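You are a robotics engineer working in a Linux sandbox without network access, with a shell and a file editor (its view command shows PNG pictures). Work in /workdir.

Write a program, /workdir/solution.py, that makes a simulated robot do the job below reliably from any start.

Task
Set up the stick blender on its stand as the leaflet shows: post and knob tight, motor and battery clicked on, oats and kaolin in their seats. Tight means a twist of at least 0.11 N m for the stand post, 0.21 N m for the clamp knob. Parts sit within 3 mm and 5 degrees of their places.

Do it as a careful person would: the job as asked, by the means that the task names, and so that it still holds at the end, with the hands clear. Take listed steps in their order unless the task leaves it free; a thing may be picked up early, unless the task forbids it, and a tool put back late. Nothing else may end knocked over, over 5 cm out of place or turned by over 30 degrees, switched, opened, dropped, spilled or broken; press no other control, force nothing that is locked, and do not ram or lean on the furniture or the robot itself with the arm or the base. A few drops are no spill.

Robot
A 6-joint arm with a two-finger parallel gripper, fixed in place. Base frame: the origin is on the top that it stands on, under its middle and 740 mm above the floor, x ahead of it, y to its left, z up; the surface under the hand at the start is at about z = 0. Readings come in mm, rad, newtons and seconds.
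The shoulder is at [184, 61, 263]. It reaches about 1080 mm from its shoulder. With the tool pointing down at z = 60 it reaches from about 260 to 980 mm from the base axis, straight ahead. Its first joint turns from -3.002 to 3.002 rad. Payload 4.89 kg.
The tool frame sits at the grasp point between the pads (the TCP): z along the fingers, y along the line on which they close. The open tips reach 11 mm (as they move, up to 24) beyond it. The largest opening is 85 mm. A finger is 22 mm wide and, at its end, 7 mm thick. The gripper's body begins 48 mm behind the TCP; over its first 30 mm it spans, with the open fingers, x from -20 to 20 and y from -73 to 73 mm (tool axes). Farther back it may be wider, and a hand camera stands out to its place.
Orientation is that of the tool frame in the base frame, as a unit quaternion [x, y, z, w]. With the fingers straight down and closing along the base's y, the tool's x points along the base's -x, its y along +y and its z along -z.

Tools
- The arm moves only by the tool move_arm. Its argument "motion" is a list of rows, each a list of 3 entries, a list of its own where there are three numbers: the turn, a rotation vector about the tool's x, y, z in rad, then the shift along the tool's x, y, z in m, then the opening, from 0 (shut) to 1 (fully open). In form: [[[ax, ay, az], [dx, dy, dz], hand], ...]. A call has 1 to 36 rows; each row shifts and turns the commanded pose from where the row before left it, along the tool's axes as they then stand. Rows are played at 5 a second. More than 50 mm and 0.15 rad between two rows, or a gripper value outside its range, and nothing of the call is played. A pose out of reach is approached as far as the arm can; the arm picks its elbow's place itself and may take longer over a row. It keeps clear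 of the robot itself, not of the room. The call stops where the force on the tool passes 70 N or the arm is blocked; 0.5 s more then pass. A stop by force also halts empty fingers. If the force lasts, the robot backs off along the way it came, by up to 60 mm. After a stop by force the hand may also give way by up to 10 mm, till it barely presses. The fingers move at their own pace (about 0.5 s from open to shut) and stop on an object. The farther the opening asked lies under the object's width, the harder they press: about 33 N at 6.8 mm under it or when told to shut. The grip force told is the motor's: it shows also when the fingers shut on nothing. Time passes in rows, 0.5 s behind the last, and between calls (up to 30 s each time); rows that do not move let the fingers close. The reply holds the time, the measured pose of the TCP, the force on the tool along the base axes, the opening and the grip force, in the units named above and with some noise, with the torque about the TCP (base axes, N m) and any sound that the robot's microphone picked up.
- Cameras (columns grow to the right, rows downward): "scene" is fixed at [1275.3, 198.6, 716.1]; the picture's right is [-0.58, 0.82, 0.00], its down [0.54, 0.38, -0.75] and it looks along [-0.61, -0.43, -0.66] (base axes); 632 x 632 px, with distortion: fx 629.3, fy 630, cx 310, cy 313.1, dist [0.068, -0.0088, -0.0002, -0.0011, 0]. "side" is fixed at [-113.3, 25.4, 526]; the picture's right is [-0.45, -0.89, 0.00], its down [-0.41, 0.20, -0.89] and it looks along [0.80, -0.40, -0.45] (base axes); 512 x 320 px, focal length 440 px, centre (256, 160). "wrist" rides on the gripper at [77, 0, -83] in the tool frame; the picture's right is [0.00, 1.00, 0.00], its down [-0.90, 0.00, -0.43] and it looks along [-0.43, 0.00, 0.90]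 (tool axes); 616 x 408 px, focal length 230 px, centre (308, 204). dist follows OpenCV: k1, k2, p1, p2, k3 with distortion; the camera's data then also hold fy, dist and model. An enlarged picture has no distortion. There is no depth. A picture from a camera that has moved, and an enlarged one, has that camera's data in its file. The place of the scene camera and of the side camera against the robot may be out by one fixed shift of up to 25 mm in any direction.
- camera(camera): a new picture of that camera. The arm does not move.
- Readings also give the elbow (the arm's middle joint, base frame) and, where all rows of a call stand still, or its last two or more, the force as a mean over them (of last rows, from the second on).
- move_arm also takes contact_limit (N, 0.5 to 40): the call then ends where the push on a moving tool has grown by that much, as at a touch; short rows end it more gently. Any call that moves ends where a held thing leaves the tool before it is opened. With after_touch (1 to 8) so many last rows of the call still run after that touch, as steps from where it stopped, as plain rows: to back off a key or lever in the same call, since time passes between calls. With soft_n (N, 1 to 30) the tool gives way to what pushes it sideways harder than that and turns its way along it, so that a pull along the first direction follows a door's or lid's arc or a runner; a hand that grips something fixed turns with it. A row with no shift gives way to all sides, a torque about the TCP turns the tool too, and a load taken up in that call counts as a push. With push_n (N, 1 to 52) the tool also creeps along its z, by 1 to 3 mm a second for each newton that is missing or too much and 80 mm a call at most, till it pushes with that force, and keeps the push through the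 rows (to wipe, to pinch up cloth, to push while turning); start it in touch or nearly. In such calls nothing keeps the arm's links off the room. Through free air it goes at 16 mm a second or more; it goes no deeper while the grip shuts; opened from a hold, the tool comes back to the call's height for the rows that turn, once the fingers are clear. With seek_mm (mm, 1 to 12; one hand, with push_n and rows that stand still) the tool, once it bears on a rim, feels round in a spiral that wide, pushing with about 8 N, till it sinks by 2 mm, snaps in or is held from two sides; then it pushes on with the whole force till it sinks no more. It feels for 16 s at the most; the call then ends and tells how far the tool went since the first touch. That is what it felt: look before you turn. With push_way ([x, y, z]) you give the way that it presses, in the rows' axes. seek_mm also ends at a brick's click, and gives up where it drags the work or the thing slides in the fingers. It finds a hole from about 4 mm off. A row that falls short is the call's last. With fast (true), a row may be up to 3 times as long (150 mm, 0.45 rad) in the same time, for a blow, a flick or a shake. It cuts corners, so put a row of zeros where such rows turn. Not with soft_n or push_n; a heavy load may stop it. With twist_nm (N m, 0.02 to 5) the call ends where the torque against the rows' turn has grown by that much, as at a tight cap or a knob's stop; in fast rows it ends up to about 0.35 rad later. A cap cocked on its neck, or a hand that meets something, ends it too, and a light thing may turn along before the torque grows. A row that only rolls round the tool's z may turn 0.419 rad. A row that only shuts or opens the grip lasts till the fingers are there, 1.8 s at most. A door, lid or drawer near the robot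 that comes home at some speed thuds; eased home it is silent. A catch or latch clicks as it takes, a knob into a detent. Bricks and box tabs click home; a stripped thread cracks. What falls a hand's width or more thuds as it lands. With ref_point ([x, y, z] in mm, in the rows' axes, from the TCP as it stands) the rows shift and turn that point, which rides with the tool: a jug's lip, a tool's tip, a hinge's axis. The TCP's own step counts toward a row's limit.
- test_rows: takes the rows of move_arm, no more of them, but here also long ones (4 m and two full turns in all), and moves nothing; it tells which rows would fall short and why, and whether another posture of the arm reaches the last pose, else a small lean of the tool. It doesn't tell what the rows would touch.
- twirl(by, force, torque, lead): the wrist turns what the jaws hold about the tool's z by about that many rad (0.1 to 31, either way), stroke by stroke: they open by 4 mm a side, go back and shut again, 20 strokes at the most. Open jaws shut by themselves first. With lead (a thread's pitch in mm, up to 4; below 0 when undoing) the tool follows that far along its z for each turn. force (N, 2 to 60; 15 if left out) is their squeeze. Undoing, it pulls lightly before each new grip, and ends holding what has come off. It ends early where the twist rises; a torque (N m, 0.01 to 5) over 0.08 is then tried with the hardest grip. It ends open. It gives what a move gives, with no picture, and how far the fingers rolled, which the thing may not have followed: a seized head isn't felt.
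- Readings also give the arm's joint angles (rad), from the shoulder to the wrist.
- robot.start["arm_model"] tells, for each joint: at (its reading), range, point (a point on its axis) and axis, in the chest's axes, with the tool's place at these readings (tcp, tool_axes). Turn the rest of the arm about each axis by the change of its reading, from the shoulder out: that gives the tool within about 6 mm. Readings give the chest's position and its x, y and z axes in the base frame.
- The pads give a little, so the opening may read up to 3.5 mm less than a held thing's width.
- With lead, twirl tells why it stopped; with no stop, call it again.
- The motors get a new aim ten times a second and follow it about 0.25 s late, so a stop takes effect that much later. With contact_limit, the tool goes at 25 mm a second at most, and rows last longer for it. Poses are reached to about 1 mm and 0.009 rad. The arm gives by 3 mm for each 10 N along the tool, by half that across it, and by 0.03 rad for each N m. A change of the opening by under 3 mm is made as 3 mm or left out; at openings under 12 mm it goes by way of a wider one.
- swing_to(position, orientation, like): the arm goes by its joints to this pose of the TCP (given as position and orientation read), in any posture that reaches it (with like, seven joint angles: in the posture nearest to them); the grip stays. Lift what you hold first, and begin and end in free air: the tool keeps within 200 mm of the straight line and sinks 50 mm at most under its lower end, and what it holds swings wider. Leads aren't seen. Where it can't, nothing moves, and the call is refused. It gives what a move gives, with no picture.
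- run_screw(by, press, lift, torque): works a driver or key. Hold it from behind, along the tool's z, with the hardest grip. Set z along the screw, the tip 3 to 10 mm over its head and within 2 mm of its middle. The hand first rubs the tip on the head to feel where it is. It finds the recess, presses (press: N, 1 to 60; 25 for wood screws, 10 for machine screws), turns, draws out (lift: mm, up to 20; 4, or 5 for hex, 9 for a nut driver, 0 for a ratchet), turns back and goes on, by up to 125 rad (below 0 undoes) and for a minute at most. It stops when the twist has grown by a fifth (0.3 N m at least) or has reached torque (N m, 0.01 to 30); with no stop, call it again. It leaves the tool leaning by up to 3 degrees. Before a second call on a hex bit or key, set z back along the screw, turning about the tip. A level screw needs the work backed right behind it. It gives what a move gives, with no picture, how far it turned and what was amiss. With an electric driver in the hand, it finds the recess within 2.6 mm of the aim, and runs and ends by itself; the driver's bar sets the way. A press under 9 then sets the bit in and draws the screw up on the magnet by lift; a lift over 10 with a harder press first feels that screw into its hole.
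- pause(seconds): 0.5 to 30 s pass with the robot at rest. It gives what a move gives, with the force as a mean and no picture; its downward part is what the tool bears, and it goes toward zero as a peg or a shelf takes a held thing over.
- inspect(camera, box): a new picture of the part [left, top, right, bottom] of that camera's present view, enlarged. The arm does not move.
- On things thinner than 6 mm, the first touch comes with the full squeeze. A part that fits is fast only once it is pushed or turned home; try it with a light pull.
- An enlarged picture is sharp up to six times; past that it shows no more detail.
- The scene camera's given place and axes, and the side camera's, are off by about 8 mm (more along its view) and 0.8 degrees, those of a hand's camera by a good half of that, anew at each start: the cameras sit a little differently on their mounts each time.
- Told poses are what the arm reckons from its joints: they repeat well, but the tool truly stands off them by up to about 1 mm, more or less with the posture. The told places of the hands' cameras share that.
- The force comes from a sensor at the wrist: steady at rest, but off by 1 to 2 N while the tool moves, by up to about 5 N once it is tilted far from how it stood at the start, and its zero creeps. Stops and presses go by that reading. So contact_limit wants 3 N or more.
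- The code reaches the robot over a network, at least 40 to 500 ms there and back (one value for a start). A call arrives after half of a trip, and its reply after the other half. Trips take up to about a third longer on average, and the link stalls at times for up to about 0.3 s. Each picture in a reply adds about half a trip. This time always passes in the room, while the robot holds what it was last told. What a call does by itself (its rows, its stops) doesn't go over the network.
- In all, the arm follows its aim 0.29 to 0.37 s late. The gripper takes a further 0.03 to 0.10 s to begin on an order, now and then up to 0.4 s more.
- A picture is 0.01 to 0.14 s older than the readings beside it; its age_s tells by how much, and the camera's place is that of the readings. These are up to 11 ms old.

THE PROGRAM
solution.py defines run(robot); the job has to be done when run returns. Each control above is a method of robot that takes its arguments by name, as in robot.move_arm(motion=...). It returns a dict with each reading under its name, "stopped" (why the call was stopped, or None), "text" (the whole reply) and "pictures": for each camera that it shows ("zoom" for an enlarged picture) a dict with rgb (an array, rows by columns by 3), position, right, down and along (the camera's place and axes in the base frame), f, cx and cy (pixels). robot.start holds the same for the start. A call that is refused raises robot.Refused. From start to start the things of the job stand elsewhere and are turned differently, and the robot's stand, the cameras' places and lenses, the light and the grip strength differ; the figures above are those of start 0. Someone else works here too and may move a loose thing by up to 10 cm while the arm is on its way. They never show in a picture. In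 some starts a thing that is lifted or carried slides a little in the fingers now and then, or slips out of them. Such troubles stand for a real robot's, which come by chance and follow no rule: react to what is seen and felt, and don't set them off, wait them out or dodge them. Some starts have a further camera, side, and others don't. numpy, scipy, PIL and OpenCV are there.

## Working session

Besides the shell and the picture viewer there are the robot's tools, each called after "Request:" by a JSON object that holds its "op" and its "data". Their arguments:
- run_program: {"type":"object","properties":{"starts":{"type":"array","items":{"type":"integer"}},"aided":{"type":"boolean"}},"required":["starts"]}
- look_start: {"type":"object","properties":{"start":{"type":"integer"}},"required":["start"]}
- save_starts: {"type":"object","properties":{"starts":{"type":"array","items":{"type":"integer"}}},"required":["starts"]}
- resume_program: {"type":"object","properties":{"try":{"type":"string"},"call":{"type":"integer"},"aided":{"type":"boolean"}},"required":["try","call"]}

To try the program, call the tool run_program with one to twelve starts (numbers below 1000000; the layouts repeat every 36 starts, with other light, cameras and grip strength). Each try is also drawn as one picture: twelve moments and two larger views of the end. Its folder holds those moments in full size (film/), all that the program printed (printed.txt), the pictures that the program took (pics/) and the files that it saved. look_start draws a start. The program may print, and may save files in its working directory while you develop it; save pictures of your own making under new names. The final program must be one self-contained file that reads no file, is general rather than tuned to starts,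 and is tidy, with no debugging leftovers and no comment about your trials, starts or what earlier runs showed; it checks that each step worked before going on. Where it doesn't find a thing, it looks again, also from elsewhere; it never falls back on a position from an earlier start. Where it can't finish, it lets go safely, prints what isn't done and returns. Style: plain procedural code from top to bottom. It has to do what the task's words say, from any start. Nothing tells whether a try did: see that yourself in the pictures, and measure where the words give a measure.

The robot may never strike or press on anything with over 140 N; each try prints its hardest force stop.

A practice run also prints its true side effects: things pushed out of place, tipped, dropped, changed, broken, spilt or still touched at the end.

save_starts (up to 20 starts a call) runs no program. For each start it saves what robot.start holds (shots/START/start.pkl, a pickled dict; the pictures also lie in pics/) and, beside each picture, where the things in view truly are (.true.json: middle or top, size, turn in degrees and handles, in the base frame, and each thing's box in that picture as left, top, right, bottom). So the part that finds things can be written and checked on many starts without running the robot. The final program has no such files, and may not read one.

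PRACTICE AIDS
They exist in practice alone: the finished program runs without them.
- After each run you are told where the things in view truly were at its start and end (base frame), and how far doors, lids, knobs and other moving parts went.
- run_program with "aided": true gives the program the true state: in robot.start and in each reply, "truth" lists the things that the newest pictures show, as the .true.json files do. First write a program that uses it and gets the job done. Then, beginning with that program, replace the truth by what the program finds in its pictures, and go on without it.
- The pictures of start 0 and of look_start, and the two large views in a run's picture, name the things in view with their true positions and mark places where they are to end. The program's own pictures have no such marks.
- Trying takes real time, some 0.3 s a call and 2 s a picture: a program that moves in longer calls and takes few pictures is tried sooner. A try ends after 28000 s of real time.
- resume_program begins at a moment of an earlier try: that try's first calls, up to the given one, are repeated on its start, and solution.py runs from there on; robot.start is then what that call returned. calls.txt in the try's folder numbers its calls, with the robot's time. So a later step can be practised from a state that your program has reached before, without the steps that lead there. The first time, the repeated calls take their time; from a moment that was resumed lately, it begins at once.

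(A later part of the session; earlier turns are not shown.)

```bash
cd /workdir; cat src/f_find.py
```

```text
# ---------------------------------------------------------------- finding things by their colours

def blanked(tones, view, balls):
    """The tones with no number where the picture shows these balls."""
    covered = np.zeros(tones.shape[:2], np.uint8)
    rim = unit(grid(*[(-1, 0, 1)] * 3))
    for ball in balls[(balls[:, :3] - view["at"]) @ view["axes"][:, 2] > balls[:, 3]]:
        outline = np.clip(pixels(view, ball[:3] + ball[3] * rim), -9000, 9000)
        cv2.fillConvexPoly(covered, cv2.convexHull(np.int32(outline)), 1)
    return np.where(covered[..., None] > 0, np.float32(np.nan), tones)


def tones_of(view):
    """Brightness, redness and yellowness against the wood's, and the local contrast; not a number on the fingers."""
    logs = np.log(cv2.GaussianBlur(np.float32(view["rgb"]), (0, 0), 0.7) + 6)
    tones = np.stack([logs.mean(2), logs[..., 0] - logs[..., 1], logs[..., 1] - logs[..., 2]], -1)
    if "wood" not in state:
        warm = (np.abs(tones[..., 1] - 0.15) < 0.15) & (np.abs(tones[..., 2] - 0.35) < 0.18) & (tones[..., 0] > 3.7)
        state["wood"] = np.median(tones[warm], 0)
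    tones -= state["wood"]
    wooden = (np.abs(tones[..., 1:]) < (0.05, 0.07)).all(-1)
    if wooden.mean() > 0.03:
        tones -= np.median(tones[wooden], 0)
    around = cv2.medianBlur(np.uint8(np.clip(128 + 80 * tones[..., 0], 0, 255)), 2 * int(view["f"] / 20) + 1)
    tones = np.dstack([tones, tones[..., 0] - (around - 128.0) / 80]).astype(np.float32)
    return blanked(tones, view, view["fingers"] + (0, 0, 0, 4))


def likeness(tones, colour):
    """How much the tones are of this colour, from 0 to 1."""
    if colour == "odd":
        return 1 - likeness(tones, "wood") * np.exp(-(tones[..., 3] / 0.14) ** 2)
    if colour == "print":
        return np.minimum(np.abs(tones[..., 3]) / 0.2, 1)
    middle, spread = np.float32(COLOURS[colour])
    return np.exp(-0.5 * (((tones[..., :3] - middle) / spread) ** 4).sum(-1))


def behind_leaflets(view, points):
    covered = np.zeros(points.shape[:-1], bool)
    for T in state["leaflets"]:
        board = inverse(T @ LEAFLET_BOARD)
        eye, local = carry(board, [view["at"]])[0], points @ board[:3, :3].T + board[:3, 3]
        share = local[..., 2] / (local[..., 2] - eye[2] + 1e-9)
        crossing = local[..., :2] + share[..., None] * (eye[:2] - local[..., :2])
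        covered |= (share > 0) & (share < 1) & (np.abs(crossing) < LEAFLET_HALF + 4).all(-1)
    return covered


def chart_of(views, low, high, step):
    """A map of the table between two corners, whose layers are filled in when they are asked for."""
    for view in views:
        if "tones" not in view:
            view["tones"] = tones_of(view)
    cells = np.stack(np.meshgrid(np.arange(low[0], high[0], step), np.arange(low[1], high[1], step)), -1)
    return {"views": views, "cells": cells, "step": step, "tones": {}, "layers": {}}


def layer(chart, height, colour):
    """For each cell, the share of the pictures that show this colour at this height over it; and their number."""
    height = 8 * round(height / 8)
    if height not in chart["tones"]:
        points = np.dstack([chart["cells"], np.full(chart["cells"].shape[:2], height)])
        chart["tones"][height] = np.array([sample(view["tones"], pixels(view, points), np.nan) for view in chart["views"]])
        for view, tones in zip(chart["views"], chart["tones"][height]):
            tones[behind_leaflets(view, points)] = np.nan
    if (height, colour) not in chart["layers"]:
        shares = likeness(chart["tones"][height], colour)
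        count = np.isfinite(shares).sum(0)
        chart["layers"][height, colour] = np.float32(np.nansum(shares, 0) / (count + 0.3)), count
    return chart["layers"][height, colour]


def spots_round(middle, radius, height, colour, weight, count=8):
    angles = np.arange(count) * 2 * np.pi / count
    return [(middle[0] + radius * np.cos(a), middle[1] + radius * np.sin(a), height, colour, weight / count) for a in angles]


def colour_spots(name, rest):
    """Where a thing at the pose rest shows which colour: x, y, z, colour and weight, which is below 0 for 'not'."""
    spots = []
    if name == "leaflet":
        for x in np.linspace(-195, 195, 9):
            spots += [(x, -16, 0, "wood", 0.05), (x, 4, 8, "wood", -0.05)]
            for z in (32, 96, 160, 224):
                spots += [(x, z / 1.96, z, colour, weight) for colour, weight in (("white", 0.02), ("print", 0.03), ("wood", -0.02))]
        return spots + [(x, y, z, "wood", 0.05) for x in (-228, 228) for y, z in ((4, 0), (16, 32))]
    if upright(rest):
        for middle, radius, height, colour, weight in TOP_COLOURS[name]:
            spots += spots_round(middle, radius, height, colour, weight, 8 if radius else 1)
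        return spots
    outline = np.array(OUTLINES[name], float)
    for height, colour in SIDE_COLOURS[name]:
        x, _, z = carry(rest, [(0, 0, height)])[0]
        radius, share = np.interp(height, outline[:, 1], outline[:, 0]), 1 / len(SIDE_COLOURS[name])
        spots += [(x, side * radius / 2, z + radius / 2, colour, share / 3) for side in (-1, 0, 1)]
        spots += [(x, side * (radius + 11), z, colour, -share / 2.2) for side in (-1, 1)]
    for height, (_, colour) in ((-12, SIDE_COLOURS[name][0]), (HEIGHTS[name] + 12, SIDE_COLOURS[name][-1])):
        spots.append((*carry(rest, [(0, 0, height)])[0], colour, -0.1))
    return spots


def candidates(chart, name, rest, allowed, count):
    """The poses of a thing resting on the table that its colours speak for most, each with its score."""
    spots = colour_spots(name, rest)
    turns = name in ("base", "holder", "leaflet") or not upright(rest)
    angles = np.radians(np.arange(0, 360, 5 if name == "leaflet" else 7.5)) if turns else np.zeros(1)
    rows, columns = allowed.shape
    pad = int(300 / chart["step"])
    layers = {}
    for _, _, z, colour, weight in spots:
        if (z, colour, weight > 0) not in layers:
            share, seen = layer(chart, z, colour)
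            layers[z, colour, weight > 0] = np.pad(share + np.float32(0.6 * (weight < 0) * (seen == 0)), pad)
    best, best_angle = np.full(allowed.shape, -1.0), np.zeros(allowed.shape)
    for angle in angles:
        score = np.zeros(allowed.shape, np.float32)
        for x, y, z, colour, weight in spots:
            at = (x + 1j * y) * np.exp(1j * angle) / chart["step"]
            column, row = pad + round(at.real), pad + round(at.imag)
            score += np.float32(weight) * layers[z, colour, weight > 0][row:row + rows, column:column + columns]
        best_angle[score > best] = angle
        best = np.maximum(best, score)
    best[~allowed] = -1
    found = []
    for _ in range(count):
        cell = np.unravel_index(best.argmax(), best.shape)
        if best[cell] > 0.12:
            found.append((best[cell], pose((*chart["cells"][cell], 0), (0, 0, best_angle[cell])) @ rest))
        best[np.linalg.norm(chart["cells"] - chart["cells"][cell], axis=2) < (300 if name == "leaflet" else 30)] = -1
    return found


def find_table(views):
    """Notes the table's top as a pose and half its size."""
    chart = chart_of(views, (-1300, -1300), (1300, 1300), 5.0)
    share, count = layer(chart, 0, "wood")
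    wood = cv2.morphologyEx(np.uint8(share > 0.45), cv2.MORPH_OPEN, np.ones((3, 3)))
    labels, sizes = cv2.connectedComponentsWithStats(cv2.dilate(wood, np.ones((7, 7))))[1:3]
    wood[labels != 1 + sizes[1:, cv2.CC_STAT_AREA].argmax()] = 0
    rim = chart["cells"][(wood > 0) & (cv2.dilate(np.uint8((wood == 0) & (count > 0)), np.ones((3, 3))) > 0)]
    angles = np.radians(np.arange(0, 180, 0.25))
    lines = [np.convolve(np.bincount(np.int32((rim @ (np.cos(a), np.sin(a)) + 2000) / 2)), np.ones(4)).max() for a in angles]
    frame = spin(angles[np.argmax(lines)])
    local = chart["cells"][wood > 0] @ frame[:2, :2]
    low, high = np.percentile(local, (0.15, 99.85), axis=0)
    state["table"] = frame @ pose((*(low + high) / 2, 0)), (high - low) / 2 + 2


def inside_table(points):
    """How far these points lie within the table's edges."""
    T, half = state["table"]
    return (half - np.abs((points[..., :2] - T[:2, 3]) @ T[:2, :2])).min(-1)


def table_chart(views, step):
    T, half = state["table"]
    corners = carry(T, grid((-half[0], half[0]), (-half[1], half[1]), [0]))[:, :2]
    return chart_of(views, np.maximum(corners.min(0) - 60, (-600, -1300)), np.minimum(corners.max(0) + 60, 1300), step)


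def map_room(views):
    """Notes the table, the leaflets on it and the wall behind them."""
    state["leaflets"], state["fixtures"] = [], []
    find_table(views)
    chart = table_chart(views, 8.0)
    search = grid(np.arange(-32, 33, 8), np.arange(-16, 17, 8), [0], [0], [0], (-0.05, 0, 0.05))
    found = [T for score, T in candidates(chart, "leaflet", np.eye(4), inside_table(chart["cells"]) > 20, 3) if score > 0.8]
    state["leaflets"] = [fit("leaflet", T, views, T, (20, 20, 0, 0, 0, 0.1), search, blur=8.0)[0] for T in found]
    for T in state["leaflets"]:
        state["fixtures"] += [box(T @ LEAFLET_BOARD @ pose((0, 0, -22)), (*(2 * LEAFLET_HALF + 8), 50)),
                              box(T @ pose((0, 140, 85)), (2 * LEAFLET_HALF[0] + 8, 106, 170))]
    table, half = state["table"]
    back = state["leaflets"][0][:3, 1] if state["leaflets"] else table[:3, 3]
    side = np.sign(table[:3, 0] @ back)
    state["fixtures"].append(box(table @ pose((side * (half[0] + 96), 0, 500)), (200, 6000, 3000)))


def find_clutter(views):
    """Notes what else stands on the table near the parts."""
    balls = np.vstack([part_balls(name, T) for name, T in state["poses"].items() if name != "base"]) + (0, 0, 0, 8)
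    chart = table_chart([dict(view, tones=blanked(view["tones"], view, balls)) for view in views], 5.0)
    state["clutter"] = []
    cells = np.dstack([chart["cells"], np.full(chart["cells"].shape[:2], 12.0)])
    solid = (inside_table(cells) > 25) & (distance(cells, room()) > 20)
    solid &= np.min([np.linalg.norm(cells - T[:3, 3], axis=2) for T in state["poses"].values()], 0) < 260
    tops = np.zeros(solid.shape)
    for height in (8, 24, 48, 80, 120, 160):
        share, seen = layer(chart, height, "odd")
        solid &= (share > 0.62) & (seen >= 2)
        tops[cv2.morphologyEx(np.uint8(solid), cv2.MORPH_OPEN, np.ones((2, 2))) > 0] = 1.3 * height + 16
    while tops.any():
        cell = np.unravel_index(tops.argmax(), tops.shape)
        group = (tops > 0) & (np.linalg.norm(cells - cells[cell], axis=2) < 36)
        middle, radius = cv2.minEnclosingCircle(np.float32(cells[group][:, :2]))
        state["clutter"].append((np.r_[middle, tops[cell] / 2], UP, radius + 6, tops[cell] / 2))
        tops[group] = 0


# ---------------------------------------------------------------- looking for the parts

def overlook(height=480.0):
    """Wide pictures of the table from high up, round the spot that the scene camera is aimed at."""
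    scene = state["robot"].start["pictures"]["scene"]
    at, along = np.array(scene["position"]), np.array(scene["along"])
    middle = bearing_of(at - along * at[2] / along[2])
    views = []
    for side, tilt, away in ((0.5, 0.65, 470), (0.25, 0.2, 490), (0, 0.75, 500), (-0.25, 0.2, 490), (-0.5, 0.65, 470)):
        short, roll = grid(np.arange(0, 0.9, 0.1), (np.pi, 3.0, 2.8, 2.6, -3.0, -2.8, -2.6)).T
        bearing = middle + side + short
        spots = SHOULDER * (1, 1, 0) + np.c_[away * np.cos(bearing), away * np.sin(bearing), height + 0 * bearing]
        goals = pose(spots) @ facing(bearing - short / 2, tilt, roll)
        usable = clearance(goals, tool_balls(FULL_OPENING), room()) > 15
        if usable.any() and travel(goals[usable.argmax()], rest=3, insist=False):
            views.append(look())
    return views


def go_to_see(name, T, away, others=(), toward=None, steep=0.8):
    """Takes the camera to about this far from a thing, with a free view and from another side than the other views.

    toward is the side to look from, steep the sine of the angle at which to look down.
    """
    points = corners_of(name, T)
    middle = (points.min(0) + points.max(0)) / 2
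    swing, tilt, roll, more = grid(np.radians(np.arange(-135, 181, 45)), (0.0, 0.35, 0.7), np.radians(np.arange(-135, 181, 45)),
                                   (0, 90, 200)).T
    keep = (tilt > 0) | (swing == 0)
    turns = spin(bearing_of(middle) + swing[keep]) @ pose(turn=(np.pi - tilt[keep, None]) * (0, 1, 0)) @ spin(roll[keep])
    goals = pose(middle) @ turns @ pose((20, 0, 83) - (away + more[keep, None]) * UP)
    goals = np.concatenate([[state["tool"]], goals])
    gaps = clearance(goals, loaded_balls(FULL_OPENING), room())
    gaps[0] = 50
    goals = goals[gaps > 20]
    eyes = carry(goals, [CAMERA_AT])[:, 0]
    rays = points[::7, None] + np.linspace(0.03, 0.9, 16)[:, None] * (eyes[:, None, None] - points[::7, None])
    covered = (distance(rays, near(room(without=(name, "base", "unknown")), points, 300)) < 0).any(2).mean(1)
    local = carry(inverse(goals), points)
    ahead = local[..., 2] - CAMERA_AT[2]
    aside = (np.abs(local[..., 1]) > np.where(local[..., 0] > 77 - 0.62 * ahead, 0.9, 0.36) * ahead) | (
        local[..., 0] > 77 + 0.22 * ahead) | (local[..., 0] < 77 - 1.1 * ahead)
    cost = 8 * covered + 8 * aside.mean(1) + np.abs(np.linalg.norm(eyes - middle, axis=1) - away) / 130
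    cost += 0.4 * np.abs(joints_for(goals)[0] - joints_for(state["tool"])[0]).max(1) + 0.6 * (np.arange(len(goals)) > 0)
    cost += 4 * np.maximum(np.abs(unit(eyes - middle)[:, 2] - steep) - 0.2, 0)
    if toward is not None:
        cost += 6 * (1 - unit((eyes - middle) * (1, 1, 0)) @ toward)
    for view in others:
        cost += 8 * np.maximum(0.55 - np.linalg.norm(unit(eyes - middle) - unit(view["at"] - middle), axis=1), 0)
    for best in np.argsort(cost)[:5]:
        if best == 0 or travel(goals[best], rest=3, insist=False):
            return


def colour_score(name, T, view):
    """How well one picture bears out the colours of a part at the pose T."""
    foot = pose(T[:3, 3] * (1, 1, 0))
    if upright(T):
        spots, frame = colour_spots(name, T), T
    else:
        spots = colour_spots(name, lying(name))
        frame = foot @ spin(np.arctan2(T[1, 2], T[0, 2])) @ pose(-lying(name)[:3, 3] * (1, 1, 0))
    tones = sample(tones_of(view), pixels(view, carry(frame, [spot[:3] for spot in spots])), np.nan)
    return sum(weight * np.nan_to_num(likeness(tone, colour), nan=0.4) for tone, (*_, colour, weight) in zip(tones, spots))


def on_table(name, T, views, leeway):
    """Fits a part that rests on the table, within leeway mm of the pose T."""
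    middle = carry(T, [(0, 0, MIDDLES.get(name, 0))])[0]
    turns = name in ("jug", "holder", "base") or not upright(T)
    steps = np.linspace(-leeway, leeway, 9)
    search = grid(steps, steps, [0], [0], [0], np.linspace(-1, 1, 5) * leeway / 80 if turns else [0])
    return fit(name, T, views, pose(middle), (leeway, leeway, 0, 0, 0, turns * leeway / 60), search, blur=max(leeway / 4, 1.5))


def confirm(name, T):
    """Looks closely at a place where the part seems to be; gives how sure that is, and its pose."""
    go_to_see(name, T, 340)
    views = [look(corners_of(name, T), 75 if name == "jug" else 35)]
    if name == "jug":
        steps = np.arange(-20, 21, 5)
        turns = [fit(name, T @ spin(turn), views, T, (20, 20, 0, 0, 0, 0.5),
                     grid(steps, steps, [0], [0], [0], np.radians(np.arange(-30, 30, 7.5))), blur=4.0)
                 for turn in np.radians(np.arange(0, 360, 60))]
        T = max(turns, key=lambda result: result[1])[0]
    guesses = [T]
    if not upright(T) and name in ("post", "shaft"):
        middle = pose(carry(T, [(0, 0, HEIGHTS[name] / 2)])[0])
        guesses = [middle @ spin(turn) @ inverse(middle) @ T @ pose((0, 0, shift)) for turn in (0, np.pi) for shift in (-30, -15, 0, 15, 30)]
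    T, share = max((on_table(name, guess, views, 12) for guess in guesses), key=lambda result: result[1])
    colours = colour_score(name, T, views[0])
    return min(share / (0.3 if name == "jug" else 0.42), colours / 0.3), T


def pick_out(name, chart, fallen):
    """Finds the part on the chart and notes its pose; True if it is there."""
    cells = np.dstack([chart["cells"], np.full(chart["cells"].shape[:2], 14.0)])
    allowed = (inside_table(cells) > 0) & (np.linalg.norm(cells - SHOULDER * (1, 1, 0), axis=2) < 1200)
    allowed &= np.abs(np.arctan2(cells[..., 1], cells[..., 0] - SHOULDER[0])) < 2.1
    allowed[allowed] = distance(cells[allowed], (room(without=(name, "unknown"))[0], [
        piece for other, T in state["poses"].items() if other not in (name, "base") for piece in cylinders_of(other, T)])) > 8
    rests = [np.eye(4)] + [lying(name) for _ in range(name in SIDE_COLOURS and (fallen or name in ("post", "motor")))]
    found = sorted((guess for rest in rests for guess in candidates(chart, name, rest, allowed, 3)), key=lambda guess: -guess[0])
    best = 1.0, None
    for score, T in found[:5]:
        if score > max(0.2, 0.45 * found[0][0]) and best[0] < 1.3:
            best = max(best, confirm(name, T), key=lambda result: result[0])
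    if best[1] is not None:
        state["poses"][name] = best[1]
    return best[1] is not None


def search_for(name):
    """Looks for a part that is not where it was: first round that place, then all over the table."""
    last = state["poses"].pop(name, None)
    state["unknown"] = True
    set_opening(FULL_OPENING)
    try:
        if last is not None:
            last, views = pose(last[:3, 3] * (1, 1, 0)), []
            for _ in range(3):
                go_to_see(name, last, 430, views)
                views.append(look())
            if pick_out(name, chart_of(views, last[:2, 3] - 330, last[:2, 3] + 330, 3.0), True):
                return
        for height in (480, 400):
            if pick_out(name, table_chart(overlook(height), 4.0), True):
                return
    finally:
        state["unknown"] = False
    raise Trouble(f"the {name} is not to be found")


def survey():
    """Maps the table, measures the base and the hand camera, and finds all parts."""
    move(aloft(state["tool"], 430, 560))
    for height in (480, 420, 540):
        views = overlook(height)
        map_room(views)
        chart = table_chart(views, 4.0)
        for _, T in candidates(chart, "base", np.eye(4), inside_table(chart["cells"]) > 40, 1):
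            state["poses"]["base"] = on_table("base", T, views, 16)[0]
        if "base" in state["poses"] and measure_base():
            break
    else:
        raise Trouble("the base is not to be found")
    views = [corrected(view) for view in views]
    map_room(views)
    chart = table_chart(views, 4.0)
    missing = [name for name in ("lid", "jug", "knob", "oats", "kaolin", "motor", "holder", "battery", "shaft", "post")
               if not pick_out(name, chart, False)]
    for name in missing:
        search_for(name)
    find_clutter(views)
    state["unknown"] = False
```

```bash
cd /workdir; cat src/g_plan.py src/h_hand.py
```

```text
# ---------------------------------------------------------------- choosing a grip

def grips_for(name, for_seat):
    """Tool poses in the part's frame that hold it, and how unwelcome each is."""
    down = pose(turn=(0, np.pi, 0))
    if name == "jug":
        angle, tilt, flip = grid(np.radians([-95, -80, -65, -50, -35, 35, 50, 65, 80, 95]),
                                 np.radians(np.arange(-50, 51, 10)), (0, np.pi)).T
        wall = spin(angle - np.pi / 2) @ pose((0, JUG_RIM, JUG_HEIGHT), (-(JUG_RIM - JUG_FOOT) / JUG_HEIGHT, 0, 0))
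        grips = wall @ pose((0, 0, -6)) @ pose(turn=tilt[:, None] * (0, 1, 0)) @ down @ spin(flip)
        return grips, 12 * np.abs(tilt) + 2 * np.abs(np.abs(angle) - 1.2)
    if name == "holder":
        tilt, back, flip = grid(np.radians(np.arange(-40, 41, 10)), (18.5, 21, 23.5), (0, np.pi)).T
        grips = pose((0, 46, HOLDER_HEIGHT / 2), (0, 0, np.pi / 2)) @ pose(turn=tilt[:, None] * (0, 1, 0)) @ down @ spin(flip)
        return grips @ pose(-back[:, None] * UP), 12 * np.abs(tilt) + 0.8 * back
    height, back = GRIP_HEIGHTS[name]
    angles = np.radians(np.arange(0, 360, 15))
    if for_seat:
        if name == "motor":
            angles = np.radians([-30, -15, 0, 15, 30, 150, 165, 180, 195, 210])
        tilts = [0] if name in THREADS else np.radians(np.arange(-40, 41, 10))
        angle, tilt, back = grid(angles, tilts, (back, back + 3, back + 6)).T
        cost = 12 * np.abs(tilt) + 0.8 * back
    else:
        height = MIDDLES[name]
        angle, tilt, back = grid(angles, np.radians(np.arange(-135, 136, 15)), np.arange(0, 19, 3)).T
        cost = 2 * np.abs(tilt) + 0.5 * back
    grips = spin(angle) @ pose((0, 0, height)) @ pose(turn=tilt[:, None] * (0, 1, 0)) @ down @ pose(-back[:, None] * UP)
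    palm = hand_balls(WIDTHS[name])
    free = (distance(carry(grips, palm[:, :3]), ([], cylinders_of(name, np.eye(4)))) - palm[:, 3]).min(1) > 1
    return grips[free], cost[free]


def open_for(name):
    return min(WIDTHS[name] + 26, FULL_OPENING)


def cost_at(tools, name, rise, things):
    """How unwelcome it is to take or leave the part at these tool poses; infinite where it can't be done."""
    balls = tool_balls(open_for(name), WIDTHS[name])
    cost = np.zeros(len(tools))
    for back, height, least in ((0, 0, 1.0), (BACK_OFF, 0, 4.0), (0, rise, 4.0), (BACK_OFF / 3, 0, 2.0),
                                (2 * BACK_OFF / 3, 0, 3.0), (0, rise / 2, 2.0)):
        left = np.isfinite(cost)
        there = raised(tools[left] @ pose((0, 0, -back)), height)
        gaps = clearance(there, balls, things, wide_floor=True)
        q = joints_for(there)[0]
        strain = 12 * np.maximum(0.45 - q[:, 2], 0) + 4 * np.maximum(np.abs(q[:, 5]) - 2.4, 0) + 0.05 * np.abs(q[:, 5])
        cost[left] += np.where(gaps > least, 0.25 * np.maximum(14 - gaps, 0) + strain, np.inf)
    return cost


def plan_carry(name, places, dislike, rise, for_seat):
    """The best grip that takes the part and leaves it at one of the places, and that place; or None."""
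    T, things = state["poses"][name], room(without=(name,))
    if for_seat and name == "motor" and not upright(T):
        return None
    grips, cost = grips_for(name, for_seat)
    tools = T @ grips
    cost = cost + 10 * np.abs(tools[:, 2, 1]) * (name != "jug") + 4 * np.arccos(np.clip(-tools[:, 2, 2], -1, 1)) ** 2
    cost = cost + cost_at(tools, name, LIFT, things)
    order = np.argsort(cost)[:np.isfinite(cost).sum()]
    best, plan = np.inf, None
    for first in range(0, len(order), 16):
        batch = order[first:first + 16]
        if cost[batch[0]] >= best - 2:
            break
        tools = (places[:, None] @ grips[batch]).reshape(-1, 4, 4)
        total = cost_at(tools, name, rise, things) + 4 * np.arccos(np.clip(-tools[:, 2, 2], -1, 1)) ** 2
        total = total.reshape(len(places), -1) + dislike[:, None] + cost[batch]
        place, grip = np.unravel_index(total.argmin(), total.shape)
        if total[place, grip] < best:
            best, plan = total[place, grip], (grips[batch[grip]], places[place])
    return plan


def free_spots(name):
    """Points of the bare table, in easy reach, with the most room round them."""
    spots = np.c_[grid(np.arange(-900, 901, 20), np.arange(-900, 901, 20)), np.zeros(91 * 91)]
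    away = np.linalg.norm(spots[:, :2] - SHOULDER[:2], axis=1)
    inside = inside_table(spots)
    keep = (away > 420) & (away < 800) & (inside > 80) & (np.linalg.norm(spots - state["poses"]["base"][:3, 3], axis=1) < 550)
    spots, away, inside = spots[keep], away[keep], inside[keep]
    things = room(without=(name,))
    gaps = np.minimum(distance(spots + 15 * UP, things), distance(spots + 120 * UP, things) - 30)
    girth = max(np.hypot(x, y) + radius for x, y, radius, *_ in HULLS[name])
    score = np.minimum(gaps - girth, 90) - 0.15 * np.abs(away - 620) + 0.3 * np.minimum(inside, 190) - 1000 * (gaps < girth + 15)
    chosen = []
    while len(chosen) < 5 and score.max() > -500:
        chosen.append(spots[score.argmax()])
        score[np.linalg.norm(spots - chosen[-1], axis=1) < 70] = -1000
    return np.array(chosen).reshape(-1, 3)


def plan_halt(name):
    """A grip and a place on the table from which the part is easier to take."""
    spots = free_spots(name)
    spot, angle = grid(range(len(spots)), np.radians(np.arange(0, 360, 30))).reshape(-1, 2).T
    places = pose(spots[spot.astype(int)]) @ spin(angle)
    plan = plan_carry(name, places, 0.7 * spot, LIFT, False)
    if plan is None and name in MIDDLES and name != "lid":
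        T = state["poses"][name]
        roll = 0 if upright(T) else np.arctan2(T[2, 1], -T[2, 0])
        plan = plan_carry(name, places @ lying(name) @ spin(-roll), 0.7 * spot, LIFT, False)
    return plan


# ---------------------------------------------------------------- taking and leaving a part

def in_hand(leeway=6.0):
    """Measures how the part sits in the fingers; True if it is there."""
    name, held = state["held"]
    if state["reply"]["grip_width"] < WIDTHS[name] - (2 if name == "jug" else 6):
        return False
    view = look(corners_of(name, state["tool"] @ held), 10 + leeway)
    steps = np.linspace(-1, 1, 7)
    search = grid(leeway * steps, [0], leeway * steps, [0], leeway / 60 * steps, [0])
    loose = 0.03 * (name in ("jug", "holder"))
    T, share = fit(name, view["tool"] @ held, [view], view["tool"], (0.5, loose * 15, 0.5, loose / 3, 0, loose / 3), blur=1.0)
    slid, slid_share = fit(name, view["tool"] @ held, [view], view["tool"], (leeway / 2, 0.5, leeway / 2, 0.003 + loose, leeway / 120, loose),
                           search, blur=max(leeway / 3, 1.5))
    if slid_share > share + 0.05:
        T, share = slid, slid_share
    if share > 0.3:
        state["held"] = name, inverse(view["tool"]) @ T
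    return share > 0.3 or (leeway < 10 and in_hand(18.0))


def check_hold():
    if not in_hand():
        raise Trouble(f"the {state['held'][0]} slipped in the fingers")


def find_buttons():
    """Looks round the standing motor till its buttons show, and turns its frame toward them."""
    T, views, toward = state["poses"]["motor"], [], None
    angles = np.radians(np.arange(0, 360, 2))
    outward = np.c_[np.cos(angles), np.sin(angles), 0 * angles]
    for _ in range(7):
        go_to_see("motor", T, 260, views if toward is None else (), toward, steep=0.5)
        views.append(look(corners_of("motor", T), 25))
        T, share = on_table("motor", T, views[-1:], 6)
        if share < 0.3:
            return
        tones, sight = tones_of(views[-1]), unit((views[-1]["at"] - T[:3, 3]) * (1, 1, 0))
        green = np.mean([likeness(sample(tones, pixels(views[-1], T[:3, 3] + BUTTON_RADIUS * outward + (height + off) * UP), np.nan), "green")
                         for height in BUTTON_HEIGHTS for off in (-2, 0, 2)], 0)
        green = np.where((outward @ sight > 0.3) & (green > 0.4), green, 0)
        if green.sum() > 3:
            toward = unit(green @ outward)
            state["poses"]["motor"] = pose(T[:3, 3]) @ spin(np.arctan2(toward[1], toward[0]))
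            if toward @ sight > 0.85 or len(views) > 1 and views[-2].get("buttons"):
                return
            views[-1]["buttons"] = True


def still_there(name, leeway):
    """Measures a loose part again; True if it is within leeway mm of where it was."""
    before = state["poses"][name]
    T, share = on_table(name, before, [look(corners_of(name, before), 13 + leeway)], leeway)
    if share > (0.28 if name == "jug" else 0.4):
        state["poses"][name] = T
    return state["poses"][name] is T


def approach(name, plan_for):
    """Takes the open hand right before a grip that plan_for gives, with the part in view all along."""
    for _ in range(5):
        if name == "motor" and upright(state["poses"][name]):
            find_buttons()
        plan = plan_for()
        if plan is None:
            return None
        set_opening(open_for(name))
        travel(state["poses"][name] @ plan[0] @ pose((0, 0, -BACK_OFF)), rest=3)
        if still_there(name, 12):
            tool = state["poses"][name] @ plan[0]
            if not np.isfinite(cost_at(tool[None], name, LIFT, room(without=(name,)))[0]):
                continue
            move(tool @ pose((0, 0, -BACK_OFF)))
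            if move(tool @ pose((0, 0, -NEAR)), 5.0, rest=2, contact_limit=4) and still_there(name, 3):
                return plan
            move(tool @ pose((0, 0, -BACK_OFF)), 15.0)
        search_for(name)
    raise Trouble(f"the {name} was not found where the hand came for it")


def grasp(name, grip):
    """Goes in along the fingers, shuts them on the part and lifts it."""
    tool = state["poses"][name] @ grip
    settle(tool @ pose((0, 0, -NEAR)))
    if not move(state["aim"] @ pose((0, 0, NEAR)), 4.0, rest=2, contact_limit=4):
        move(tool @ pose((0, 0, -BACK_OFF)), 15.0)
        raise Trouble(f"the hand met something on its way to the {name}")
    set_opening(WIDTHS[name] + 8)
    width = set_opening(max(WIDTHS[name] - 12, 0), rest=2)
    if not WIDTHS[name] - (2 if name == "jug" else 5) < width < WIDTHS[name] + 6:
        let_go(name)
        raise Trouble(f"the fingers missed the {name}")
    off = inverse(state["tool"]) @ tool
    slip = pose(off[:3, 3] * (1, 0, 1), turn_of(off) * (0, 1, 0))
    state["held"] = name, slip @ inverse(grip)
    del state["poses"][name]
    move(raised(state["aim"], LIFT), 10.0, rest=2)
    check_hold()


def held_pose():
    return state["tool"] @ state["held"][1]


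def let_go(name):
    """Opens the fingers and draws them back."""
    if state["held"]:
        state["poses"][name] = held_pose()
        state["held"] = None
    state["aim"] = state["tool"]
    set_opening(min(WIDTHS[name] + 10, FULL_OPENING), rest=1)
    set_opening(open_for(name))
    move(state["aim"] @ pose((0, 0, -BACK_OFF)), 15.0, rest=2)


def hover(place, rise):
    """Brings the held part over its place."""
    travel(raised(place, rise) @ inverse(state["held"][1]), rest=3)
    check_hold()


def lower(place, rise, free=6.0):
    """Takes the held part down till it touches; gives how high over its place it stopped."""
    tool = place @ inverse(state["held"][1])
    move(raised(tool, rise))
    if move(raised(tool, free), 4.0, contact_limit=4):
        settle(raised(tool, free))
        if free < 20 or move(raised(state["aim"], 6 - free), 2.0, contact_limit=4):
            move(raised(state["aim"], -4 - (free if free < 20 else 6)), 1.0, contact_limit=4)
    return held_pose()[2, 3] - place[2, 3]


def set_down(place):
    """Stands the held part on the table."""
    name = state["held"][0]
    hover(place, LIFT)
    if lower(place, LIFT) > 4:
        move(raised(state["aim"], LIFT), 10.0)
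        raise Trouble(f"the {name} met something on its way to the table")
    let_go(name)
    state["poses"][name] = place


def take(name, places, rise):
    """Takes the part with a grip that suits one of the places, setting it down in between if need be."""
    for _ in range(4):
        plan = approach(name, lambda: plan_carry(name, places, np.zeros(len(places)), rise, True))
        halt = plan is None
        if halt:
            plan = approach(name, lambda: plan_halt(name))
        if plan is None:
            break
        grasp(name, plan[0])
        if not halt:
            return
        set_down(plan[1])
    raise Trouble(f"there is no way to take the {name}")
```

```bash
cd /workdir; cat src/i_steps.py; cat dev/z_dev.py dev/rv.py dev/ev.sh dev/ed.py dev/build.sh dev/env.py
```

```text
# ---------------------------------------------------------------- keeping track of the stand

def seat_of(name):
    """The part's pose on the base, as the leaflet has it."""
    spot, height = STEPS[name][:2]
    return state["poses"]["base"] @ pose((*spot, height)) @ spin(-np.pi / 2 * (name == "motor"))


def places_for(name):
    """The poses in which the part may be put on, in line with what it goes onto."""
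    seat, poses = seat_of(name), state["poses"]
    under = {"lid": "shaft", "holder": "shaft", "motor": "shaft", "battery": "motor"}.get(name)
    if under:
        axis = poses[under][:3, 3] + poses[under][:3, 2] * (seat[2, 3] - poses[under][2, 3])
        off = (axis - seat[:3, 3]) * (1, 1, 0)
        if name == "holder":
            post = seat @ pose((0, HOLDER_SPAN, 0))
            return (post @ spin(np.clip(off @ seat[:3, 0] / HOLDER_SPAN, -0.04, 0.04)) @ inverse(post) @ seat)[None]
        seat = pose(off * (0.6 if name == "lid" else 1)) @ seat
    return seat @ spin(np.radians(np.arange(0, 1 if name in ("jug", "motor") else 360, 15)))


def shift_stand(base):
    """Notes that the base, with all that is on it, stands elsewhere."""
    change = base @ inverse(state["poses"]["base"])
    for name in ["base"] + state["done"]:
        state["poses"][name] = change @ state["poses"][name]


def base_stays(views, slack):
    """Follows the base if the pictures show it more than slack mm from its place; True if it is still there."""
    base = state["poses"]["base"]
    T, share = on_table("base", base, views, 6)
    if share < 0.35:
        views = []
        for _ in range(3):
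            go_to_see("base", base, 430, views)
            views.append(look())
        chart = chart_of(views, base[:2, 3] - 330, base[:2, 3] + 330, 4.0)
        guesses = [base] + [T for _, T in candidates(chart, "base", np.eye(4), inside_table(chart["cells"]) > 20, 3)]
        T, share = max((on_table("base", guess, views, 16) for guess in guesses), key=lambda result: result[1])
        T, share = on_table("base", T, [look(corners_of("base", T))] + views, 4)
        if share < 0.35:
            raise Trouble("the base is not to be found")
    moved = np.linalg.norm(corners_of("base", T) - corners_of("base", base), axis=1).max() > slack
    if moved:
        shift_stand(T)
    return not moved


def measure(name, views):
    """Measures a part on the stand anew; True if the pictures show it."""
    T = state["poses"][name]
    steps = np.linspace(-3, 3, 5)
    T, share = fit(name, T, views, T @ pose((0, 0, HEIGHTS[name] / 2 * (name != "holder"))),
                   (2, 2, 2, 0.015, 0.015, 0.04 * (name in ("jug", "holder"))), grid(steps, steps, steps, [0], [0], [0]), blur=1.5)
    if share > 0.25:
        state["poses"][name] = T
    return share > 0.25


def sits(name):
    """Whether the part, as last measured, is where the leaflet has it."""
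    off = inverse(seat_of(name)) @ state["poses"][name]
    middle = np.array([0, 0, HEIGHTS[name] / 2 * (name != "holder")])
    miss = carry(off, [middle])[0] - middle
    turned = abs(heading(off)) if name in ("jug", "holder") else 0
    return np.linalg.norm(miss[:2]) < 2.6 and abs(miss[2]) < 2.3 and max(lean(off), turned) < 0.065


def inspect_step(name):
    """Looks at the part that has just been put on from two sides; True if it sits."""
    shown = [name] + ["shaft"] * (name in ("lid", "holder", "knob"))
    views, wide = [], []
    for count in range(4):
        if count:
            go_to_see(name, state["poses"][name], 280, views)
        views.append(look(np.vstack([corners_of(part, state["poses"][part]) for part in shown])))
        wide.append(look(corners_of("base", state["poses"]["base"])))
        if count:
            base_stays(wide, 2.2)
            if all([measure(part, views) for part in shown]) and sits(name):
                return True
    return False


# ---------------------------------------------------------------- fastening

def press(force, rows=8, **options):
    """Pushes the held part straight down with this force; True if it clicks."""
    down = -state["tool"][2, :3]
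    follow(np.array([state["tool"]]), rows, push_n=force, push_way=down.tolist(), **options)
    return "heard:" in state["reply"]["text"]


def ease_in(place, allowed):
    """Helps the held part down, with a light push, till it is no higher than allowed."""
    for options in ({}, {"soft_n": 2}, {"seek_mm": 3}):
        if held_pose()[2, 3] - place[2, 3] > allowed:
            press(8, **options)
    if held_pose()[2, 3] - place[2, 3] > allowed:
        raise Trouble(f"the {state['held'][0]} does not go down to its seat")


def screw_on(name, place):
    """Turns the part, which stands on its thread, till it is tight."""
    twist, length = THREADS[name]
    high = np.clip(held_pose()[2, 3] - place[2, 3], 0, length)
    state["held"], state["poses"][name] = None, place
    grip = sum(GRIP_HEIGHTS[name])
    set_opening(WIDTHS[name] + 12, rest=1)
    for _ in range(8):
        roll = heading(state["tool"] @ pose(turn=(0, np.pi, 0)))
        move(pose(place[:3, 3] + (grip + high) * UP) @ spin(roll) @ pose(turn=(0, np.pi, 0)), 2.0, rest=2)
        before = state["tool"][2, 3]
        reply = take_in(state["robot"].twirl(by=16, force=15, torque=twist, lead=PITCH))
        state["aim"], state["opening"] = state["tool"], reply["grip_width"]
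        if "torque asked for" in (reply["stopped"] or ""):
            return
        high = max(high - (before - state["tool"][2, 3]), 0)
    let_go(name)
    raise Trouble(f"the {name} does not get tight")


def click_on(name, place):
    """Pushes the part home."""
    for force in (12, 22, 32):
        if press(force, 10):
            press(force, 4)
            break
    else:
        if held_pose()[2, 3] - place[2, 3] > 1.5:
            raise Trouble(f"the {name} does not click on")
    press(2, 6)


# ---------------------------------------------------------------- the job

def put_on(name):
    """One try at a step of the leaflet."""
    rise, free = STEPS[name][2:]
    for _ in range(4):
        if not state["held"]:
            take(name, places_for(name), rise)
        places = places_for(name)
        cost = cost_at(places @ inverse(state["held"][1]), name, rise, room())
        if not np.isfinite(cost.min()):
            put_aside()
            continue
        place = places[cost.argmin()]
        hover(place, rise)
        if base_stays([look(corners_of("base", state["poses"]["base"]))], 3.0):
            break
    else:
        raise Trouble(f"there is no way to put the {name} on")
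    lower(place, rise, free)
    try:
        ease_in(place, THREADS[name][1] + 1.5 if name in THREADS else free - 5 if name in CLICKED else 2.0)
        if name in CLICKED:
            click_on(name, place)
    except Trouble:
        move(raised(place, rise) @ inverse(state["held"][1]), 5.0)
        raise
    if name in THREADS:
        screw_on(name, place)
    let_go(name)
    state["poses"][name] = place
    if not inspect_step(name):
        raise Trouble(f"the {name} does not sit in its place")


def put_aside():
    """Stands the held part on a free spot of the table."""
    name, held = state["held"]
    spots = free_spots(name)
    spot, angle = grid(range(len(spots)), np.radians(np.arange(0, 360, 30))).reshape(-1, 2).T
    places = pose(spots[spot.astype(int)]) @ spin(angle)
    cost = cost_at(places @ inverse(held), name, LIFT, room()) + 0.7 * spot
    if not np.isfinite(cost).any():
        raise Trouble(f"there is no room to put the {name} down")
    set_down(places[cost.argmin()])


def recover(name):
    """After a mishap, finds out where the part is."""
    take_in(state["robot"].pause(seconds=1.0))
    state["aim"] = state["tool"]
    if state["held"] and not in_hand():
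        state["poses"][name], state["held"] = held_pose(), None
        search_for(name)


def do_step(name):
    for _ in range(5):
        try:
            return put_on(name)
        except Trouble as trouble:
            print(f"{trouble}; trying again")
            recover(name)
    raise Trouble(f"the {name} could not be put on")


def clear_off():
    """Puts down what the hand holds and takes it up and away."""
    try:
        if state["held"]:
            put_aside()
        travel(aloft(state["tool"], 480, 480), insist=False)
    except Trouble as trouble:
        print(trouble)


def run(robot):
    state.clear()
    state.update(robot=robot, poses={}, done=[], fixtures=[], leaflets=[], clutter=[], held=None, unknown=True,
                 seat=np.zeros(6), told_shift=np.zeros(3), opening=FULL_OPENING)
    take_in(robot.start)
    state["aim"] = state["tool"]
    try:
        survey()
        for name in STEPS:
            do_step(name)
            state["done"].append(name)
    except (Trouble, robot.Refused) as trouble:
        print(f"Stopped: {trouble}")
    clear_off()
    missing = [name for name in STEPS if name not in state["done"]]
    print("Not done: " + ", ".join(missing) if missing else "The blender is set up.")
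# ---------------------------------------------------------------- DEV ONLY
import time, pickle, traceback
np.set_printoptions(precision=2, suppress=True, linewidth=170)
SH={'stand post':'post','blender motor':'motor','stand blender shaft':'shaft','splash lid':'lid','holder arm':'holder','oats dose jar':'oats','kaolin dose jar':'kaolin','clamp knob':'knob','battery pack':'battery','blending jug':'jug','blender stand base':'base'}
LOG=[]
def log(*a):
    s=' '.join(('%.2f'%x if isinstance(x,float) else str(x)) for x in a)
    with open('log.txt','a') as f: f.write('%6.1f %s\n'%(state['reply']['time_s'] if 'reply' in state else 0,s))
def tpose(t):
    n=SH[t['name']]; T=pose((*t['centre'][:2],0),(0,0,np.radians(t['yaw'])))
    if n=='post' and t['tilt']>45: return T@spin(-np.pi/2*(t['centre'][2]>15))@lying('post')@pose((0,0,-4))
    if n=='motor' and t['tilt']>45: return T@pose((0,0,23),(0,np.pi/2,0))@pose((0,0,-58))@spin(np.pi)
    if n=='holder': return T@pose((0,-37.25,0))
    if n=='jug': return T@pose((4.5,0,0))
    return T
def rep(tag):
    r=state['reply']
    extra=[l for l in r['text'].split('\n') if not l.startswith(('time_s','position','orientation','force:','torque','grip_w','gripper_f','joint a','elbow','chest','joints allow'))]
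    mf=[l[12:] for l in extra if l.startswith('mean force')]; extra=[l[:110] for l in extra if not l.startswith(('mean force','stopped'))]
    log(tag,np.array(r['position']),'F',mf[0] if mf else r['force'],'T',r['torque'],'w',r['grip_width'],(r['stopped'] or '')[:75],' | '.join(extra))
def draw(name,v,T,U,who):
    im=v['rgb'][:,:,::-1].copy()
    for P,c in((T,(0,0,255)),(U,(0,255,0))):
        for u in pixels(v,carry(P,visible_lines(name,P,v)[0])): cv2.circle(im,(int(u[0]*8),int(u[1]*8)),6,c,-1,cv2.LINE_AA,3)
    state['nfit']=state.get('nfit',0)+1
    cv2.imwrite('f%03d_%s_%s.jpg'%(state['nfit'],name,who),im)
def dev_wrap():
    g=globals()
    import sys
    ti=g['take_in']
    def take_in_(reply):
        r=ti(reply); fr=sys._getframe(1); names=[]
        while fr and len(names)<4:
            if fr.f_code.co_name not in('follow','run','take_in_'): names.append(fr.f_code.co_name)
            fr=fr.f_back
        rep('<'.join(names[:2])); return r
    g['take_in']=take_in_
    ft=g['fit']
    def fit_(name,T,views,*a,**k):
        t=time.process_time(); U,share=ft(name,T,views,*a,**k)
        who=sys._getframe(1).f_code.co_name; state['fits']=state.get('fits',[])[-40:]+[(U,share)]
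        if who!='calibrate' and not state.get('quiet'):
            log('  fit',who,name,'share',float(share),'at',U[:3,3],'moved',U[:3,3]-T[:3,3],'turn',np.degrees(turn_of(U@inverse(T))))
            if name!='leaflet': draw(name,views[0],T,U,who)
        return U,share
    g['fit']=fit_
    cf=g['confirm']
    def confirm_(name,T):
        state['quiet']=True; sure,U=cf(name,T); state['quiet']=False
        log('  confirm',name,'up' if upright(T) else 'lying','sure',float(sure),'at',carry(U,[(0,0,MIDDLES.get(name,0))])[0],'yaw %.0f'%np.degrees(heading(U)),'from',carry(T,[(0,0,MIDDLES.get(name,0))])[0],'share/col',state.get('lastshare'),state.get('lastcol'))
        draw(name,state['lastview'],T,U,'confirm'); return sure,U
    g['confirm']=confirm_
    cs=g['colour_score']
    def colour_score_(name,T,view):
        c=cs(name,T,view); state['lastcol']='%.2f'%c; state['lastview']=view; state['lastshare']='%.2f'%max([sh for U,sh in state['fits'][-40:] if U is T]+[0]); return c
    g['colour_score']=colour_score_
    pc=g['plan_carry']
    def plan_carry_(name,*a,**k):
        t=time.process_time(); p=pc(name,*a,**k)
        if p is None: log('  plan',name,None,time.process_time()-t)
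        else:
            A=state['poses'][name]@p[0]; B=p[1]@p[0]
            log('  plan',name,'pick',A[:3,3],A[:3,2],'place',B[:3,3],B[:3,2],time.process_time()-t)
        return p
    g['plan_carry']=plan_carry_
class Spy:
    def __init__(s,r): s.r=r; s.start=r.start; s.Refused=r.Refused; s.T={}; s.L={}; s.note(r.start)
    def note(s,reply):
        for t in reply.get('truth') or []:
            n=SH.get(t['name'],t['name']); v=np.array([*t['centre'],t.get('yaw',0),t.get('tilt',0)],float); o=s.T.get(n)
            held=state.get('held') and state['held'][0]==n
            if o is not None and not held and (np.abs(v[:3]-s.L[n][:3]).max()>=3 or abs(v[4]-s.L[n][4])>=3): log('TRUTH',n,s.L[n],'->',v); s.L[n]=v
            if o is None or held: s.L[n]=v
            s.T[n]=v
        state['truth']=s.T
        return reply
    def __getattr__(s,k):
        f=getattr(s.r,k)
        return lambda *a,**kw: s.note(f(*a,**kw))
_run=run
def run(robot):
    dev_wrap(); g=globals()
    for fn in ('lower','sits','base_stays','inspect_step','search_for','find_buttons','recover','put_aside','press','do_step'):
        def w(f,fn):
            def h(*a,**k):
                if fn in('search_for','recover','put_aside','do_step'): log('##',fn,*a)
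                r=f(*a,**k)
                if fn=='lower': log('HIGH',state['held'][0],float(r))
                if fn=='press': log('PRESSED',a,k,held_pose()[:3,3],r)
                if fn=='sits': off=inverse(seat_of(a[0]))@state['poses'][a[0]]; log('SITS',a[0],r,off[:3,3],np.degrees(turn_of(off)),'pose',state['poses'][a[0]][:3,3],'truth',state.get('truth',{}).get(a[0]))
                if fn=='base_stays' and not r: log('BASE moved',state['poses']['base'][:3,3],np.degrees(heading(state['poses']['base'])))
                if fn=='find_buttons': log('BUTTONS',float(np.degrees(heading(state['poses']['motor']))),state['truth'].get('motor'))
                return r
            return h
        g[fn]=w(g[fn],fn)
    lk=g['look']; VS=[]
    def look_(*a,**k):
        import sys
        v=lk(*a,**k); w={k:x for k,x in v.items() if k not in('lab','rgb')}
        w.update(jpg=cv2.imencode('.jpg',v['rgb'],[1,96,cv2.IMWRITE_JPEG_SAMPLING_FACTOR,cv2.IMWRITE_JPEG_SAMPLING_FACTOR_444])[1].tobytes(),t=state['reply']['time_s'],who=sys._getframe(1).f_code.co_name,poses=dict(state['poses']),truth=dict(state.get('truth',{})))
        with open('views.pkl','ab') as f: pickle.dump(w,f)
        return v
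    g['look']=look_
    st=g['settle']
    def settle_(T):
        st(T); e=inverse(T)@state['tool']; a=inverse(T)@state['aim']; log('SETTLE left',e[:3,3],turn_of(e)*1000,'aim',a[:3,3],turn_of(a)*1000)
    g['settle']=settle_
    import builtins
    def print_(*a): log('PRINT',*a); builtins.print(*a)
    g['print']=print_
    try: _run(Spy(robot))
    except Exception: log(traceback.format_exc()); builtins.print(traceback.format_exc()[-600:])
    log('cpu',time.process_time()); dev_save()
def dev_begin(robot):
    dev_wrap()
    state.update(robot=robot,poses={},fixtures=[],leaflets=[],clutter=[],held=None,unknown=True,seat=np.zeros(6),told_shift=np.zeros(3),opening=85.)
    take_in(robot.start); state['aim']=state['tool']
def dev_save(name='state.pkl'):
    pickle.dump({k:v for k,v in state.items() if k not in('robot','reply','lastview','fits')},open(name,'wb'))
exec(open('/workdir/dev/env.py').read())
import json,os
def load_run(run):
    d=f'/workdir/runs/{run}/'
    st=pickle.load(open(d+'state.pkl','rb')); state.clear(); state.update(st); state['reply']={'time_s':0,'grip_width':30}; state['held']=None; state['unknown']=False
    times={int(l.split()[0]):float(l.split()[1]) for l in open(d+'calls.txt') if l[0].isdigit()}
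    P=[]
    for f in sorted(glob.glob(d+'pics/*.json')):
        n=int(os.path.basename(f).split('_')[0])
        if n and 'true' not in f: P.append((times.get(n,0),f))
    return sorted(P)
def load_view(f,width=30):
    p=json.load(open(f)); p['rgb']=cv2.imread(f[:-5]+'.png')[:,:,::-1].copy()
    view=as_view(p); turned=view['axes']@CAMERA_AXES.T
    view["tool"] = pose(view["at"] - state["told_shift"] - turned @ CAMERA_AT, Rotation.from_matrix(turned).as_rotvec())
    balls = tool_balls(width); balls = balls[(balls[:, 2] > -80) & (balls[:, 0] < 30)]
    view["fingers"] = np.c_[carry(view["tool"], balls[:, :3]), balls[:, 3]]; view['held']=None
    return corrected(view)
def load_views(run):
    load_run(run); V=[]
    with open(f'/workdir/runs/{run}/views.pkl','rb') as f:
        while True:
            try: V.append(pickle.load(f))
            except EOFError: return V
def ready(v):
    v=corrected(v); v['rgb']=cv2.imdecode(np.frombuffer(v['jpg'],np.uint8),1)
    v['lab']=cv2.GaussianBlur(cv2.cvtColor(np.float32(v['rgb']) / 255, cv2.COLOR_RGB2Lab), (0, 0), 0.8); return v
def truth_pose(n,t):
    inv={v:k for k,v in SH.items()}; T=tpose({'name':inv[n],'centre':t[:3],'yaw':t[3],'tilt':t[4]})
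    if t[4]<45: T[2,3]=t[2]-{'base':15,'holder':7}.get(n,HEIGHTS[n]/2)
    return T
#!/bin/bash
# ev.sh rundir [pattern]
grep -E "${2:-##|HIGH|PRESSED|SITS|BASE|BUTTONS|PRINT|TRUTH|cpu|stopped in.*(limit|left|blocked)}" /workdir/runs/$1/log.txt | sed -E 's/ +/ /g; s/\[ /[/g; s/ \]/]/g' | cut -c1-${3:-190}
def sub(f,a,b,n=1):
    f='/workdir/'+f; s=open(f).read(); assert s.count(a)>=1,(f,a); open(f,'w').write(s.replace(a,b,n))
def redef(f,name,new):
    import re
    f='/workdir/'+f; s=open(f).read(); m=re.search(r'^def %s\(.*?(?=^def |^# ---|\Z)'%name,s,re.S|re.M); assert m,name
    open(f,'w').write(s[:m.start()]+(new.strip('\n')+'\n\n\n' if new else '')+s[m.end():])
#!/bin/bash
cd /workdir; cat src/*.py "${@/#/dev/}" > solution.py; python3 -m py_compile solution.py
import glob
for _f in sorted(glob.glob('/workdir/src/*.py')): exec(compile(open(_f).read(),_f,'exec'))
exec(open('/workdir/dev/z_dev.py').read())
def log(*a): print(*[('%.2f'%x if isinstance(x,float) else x) for x in a])
```

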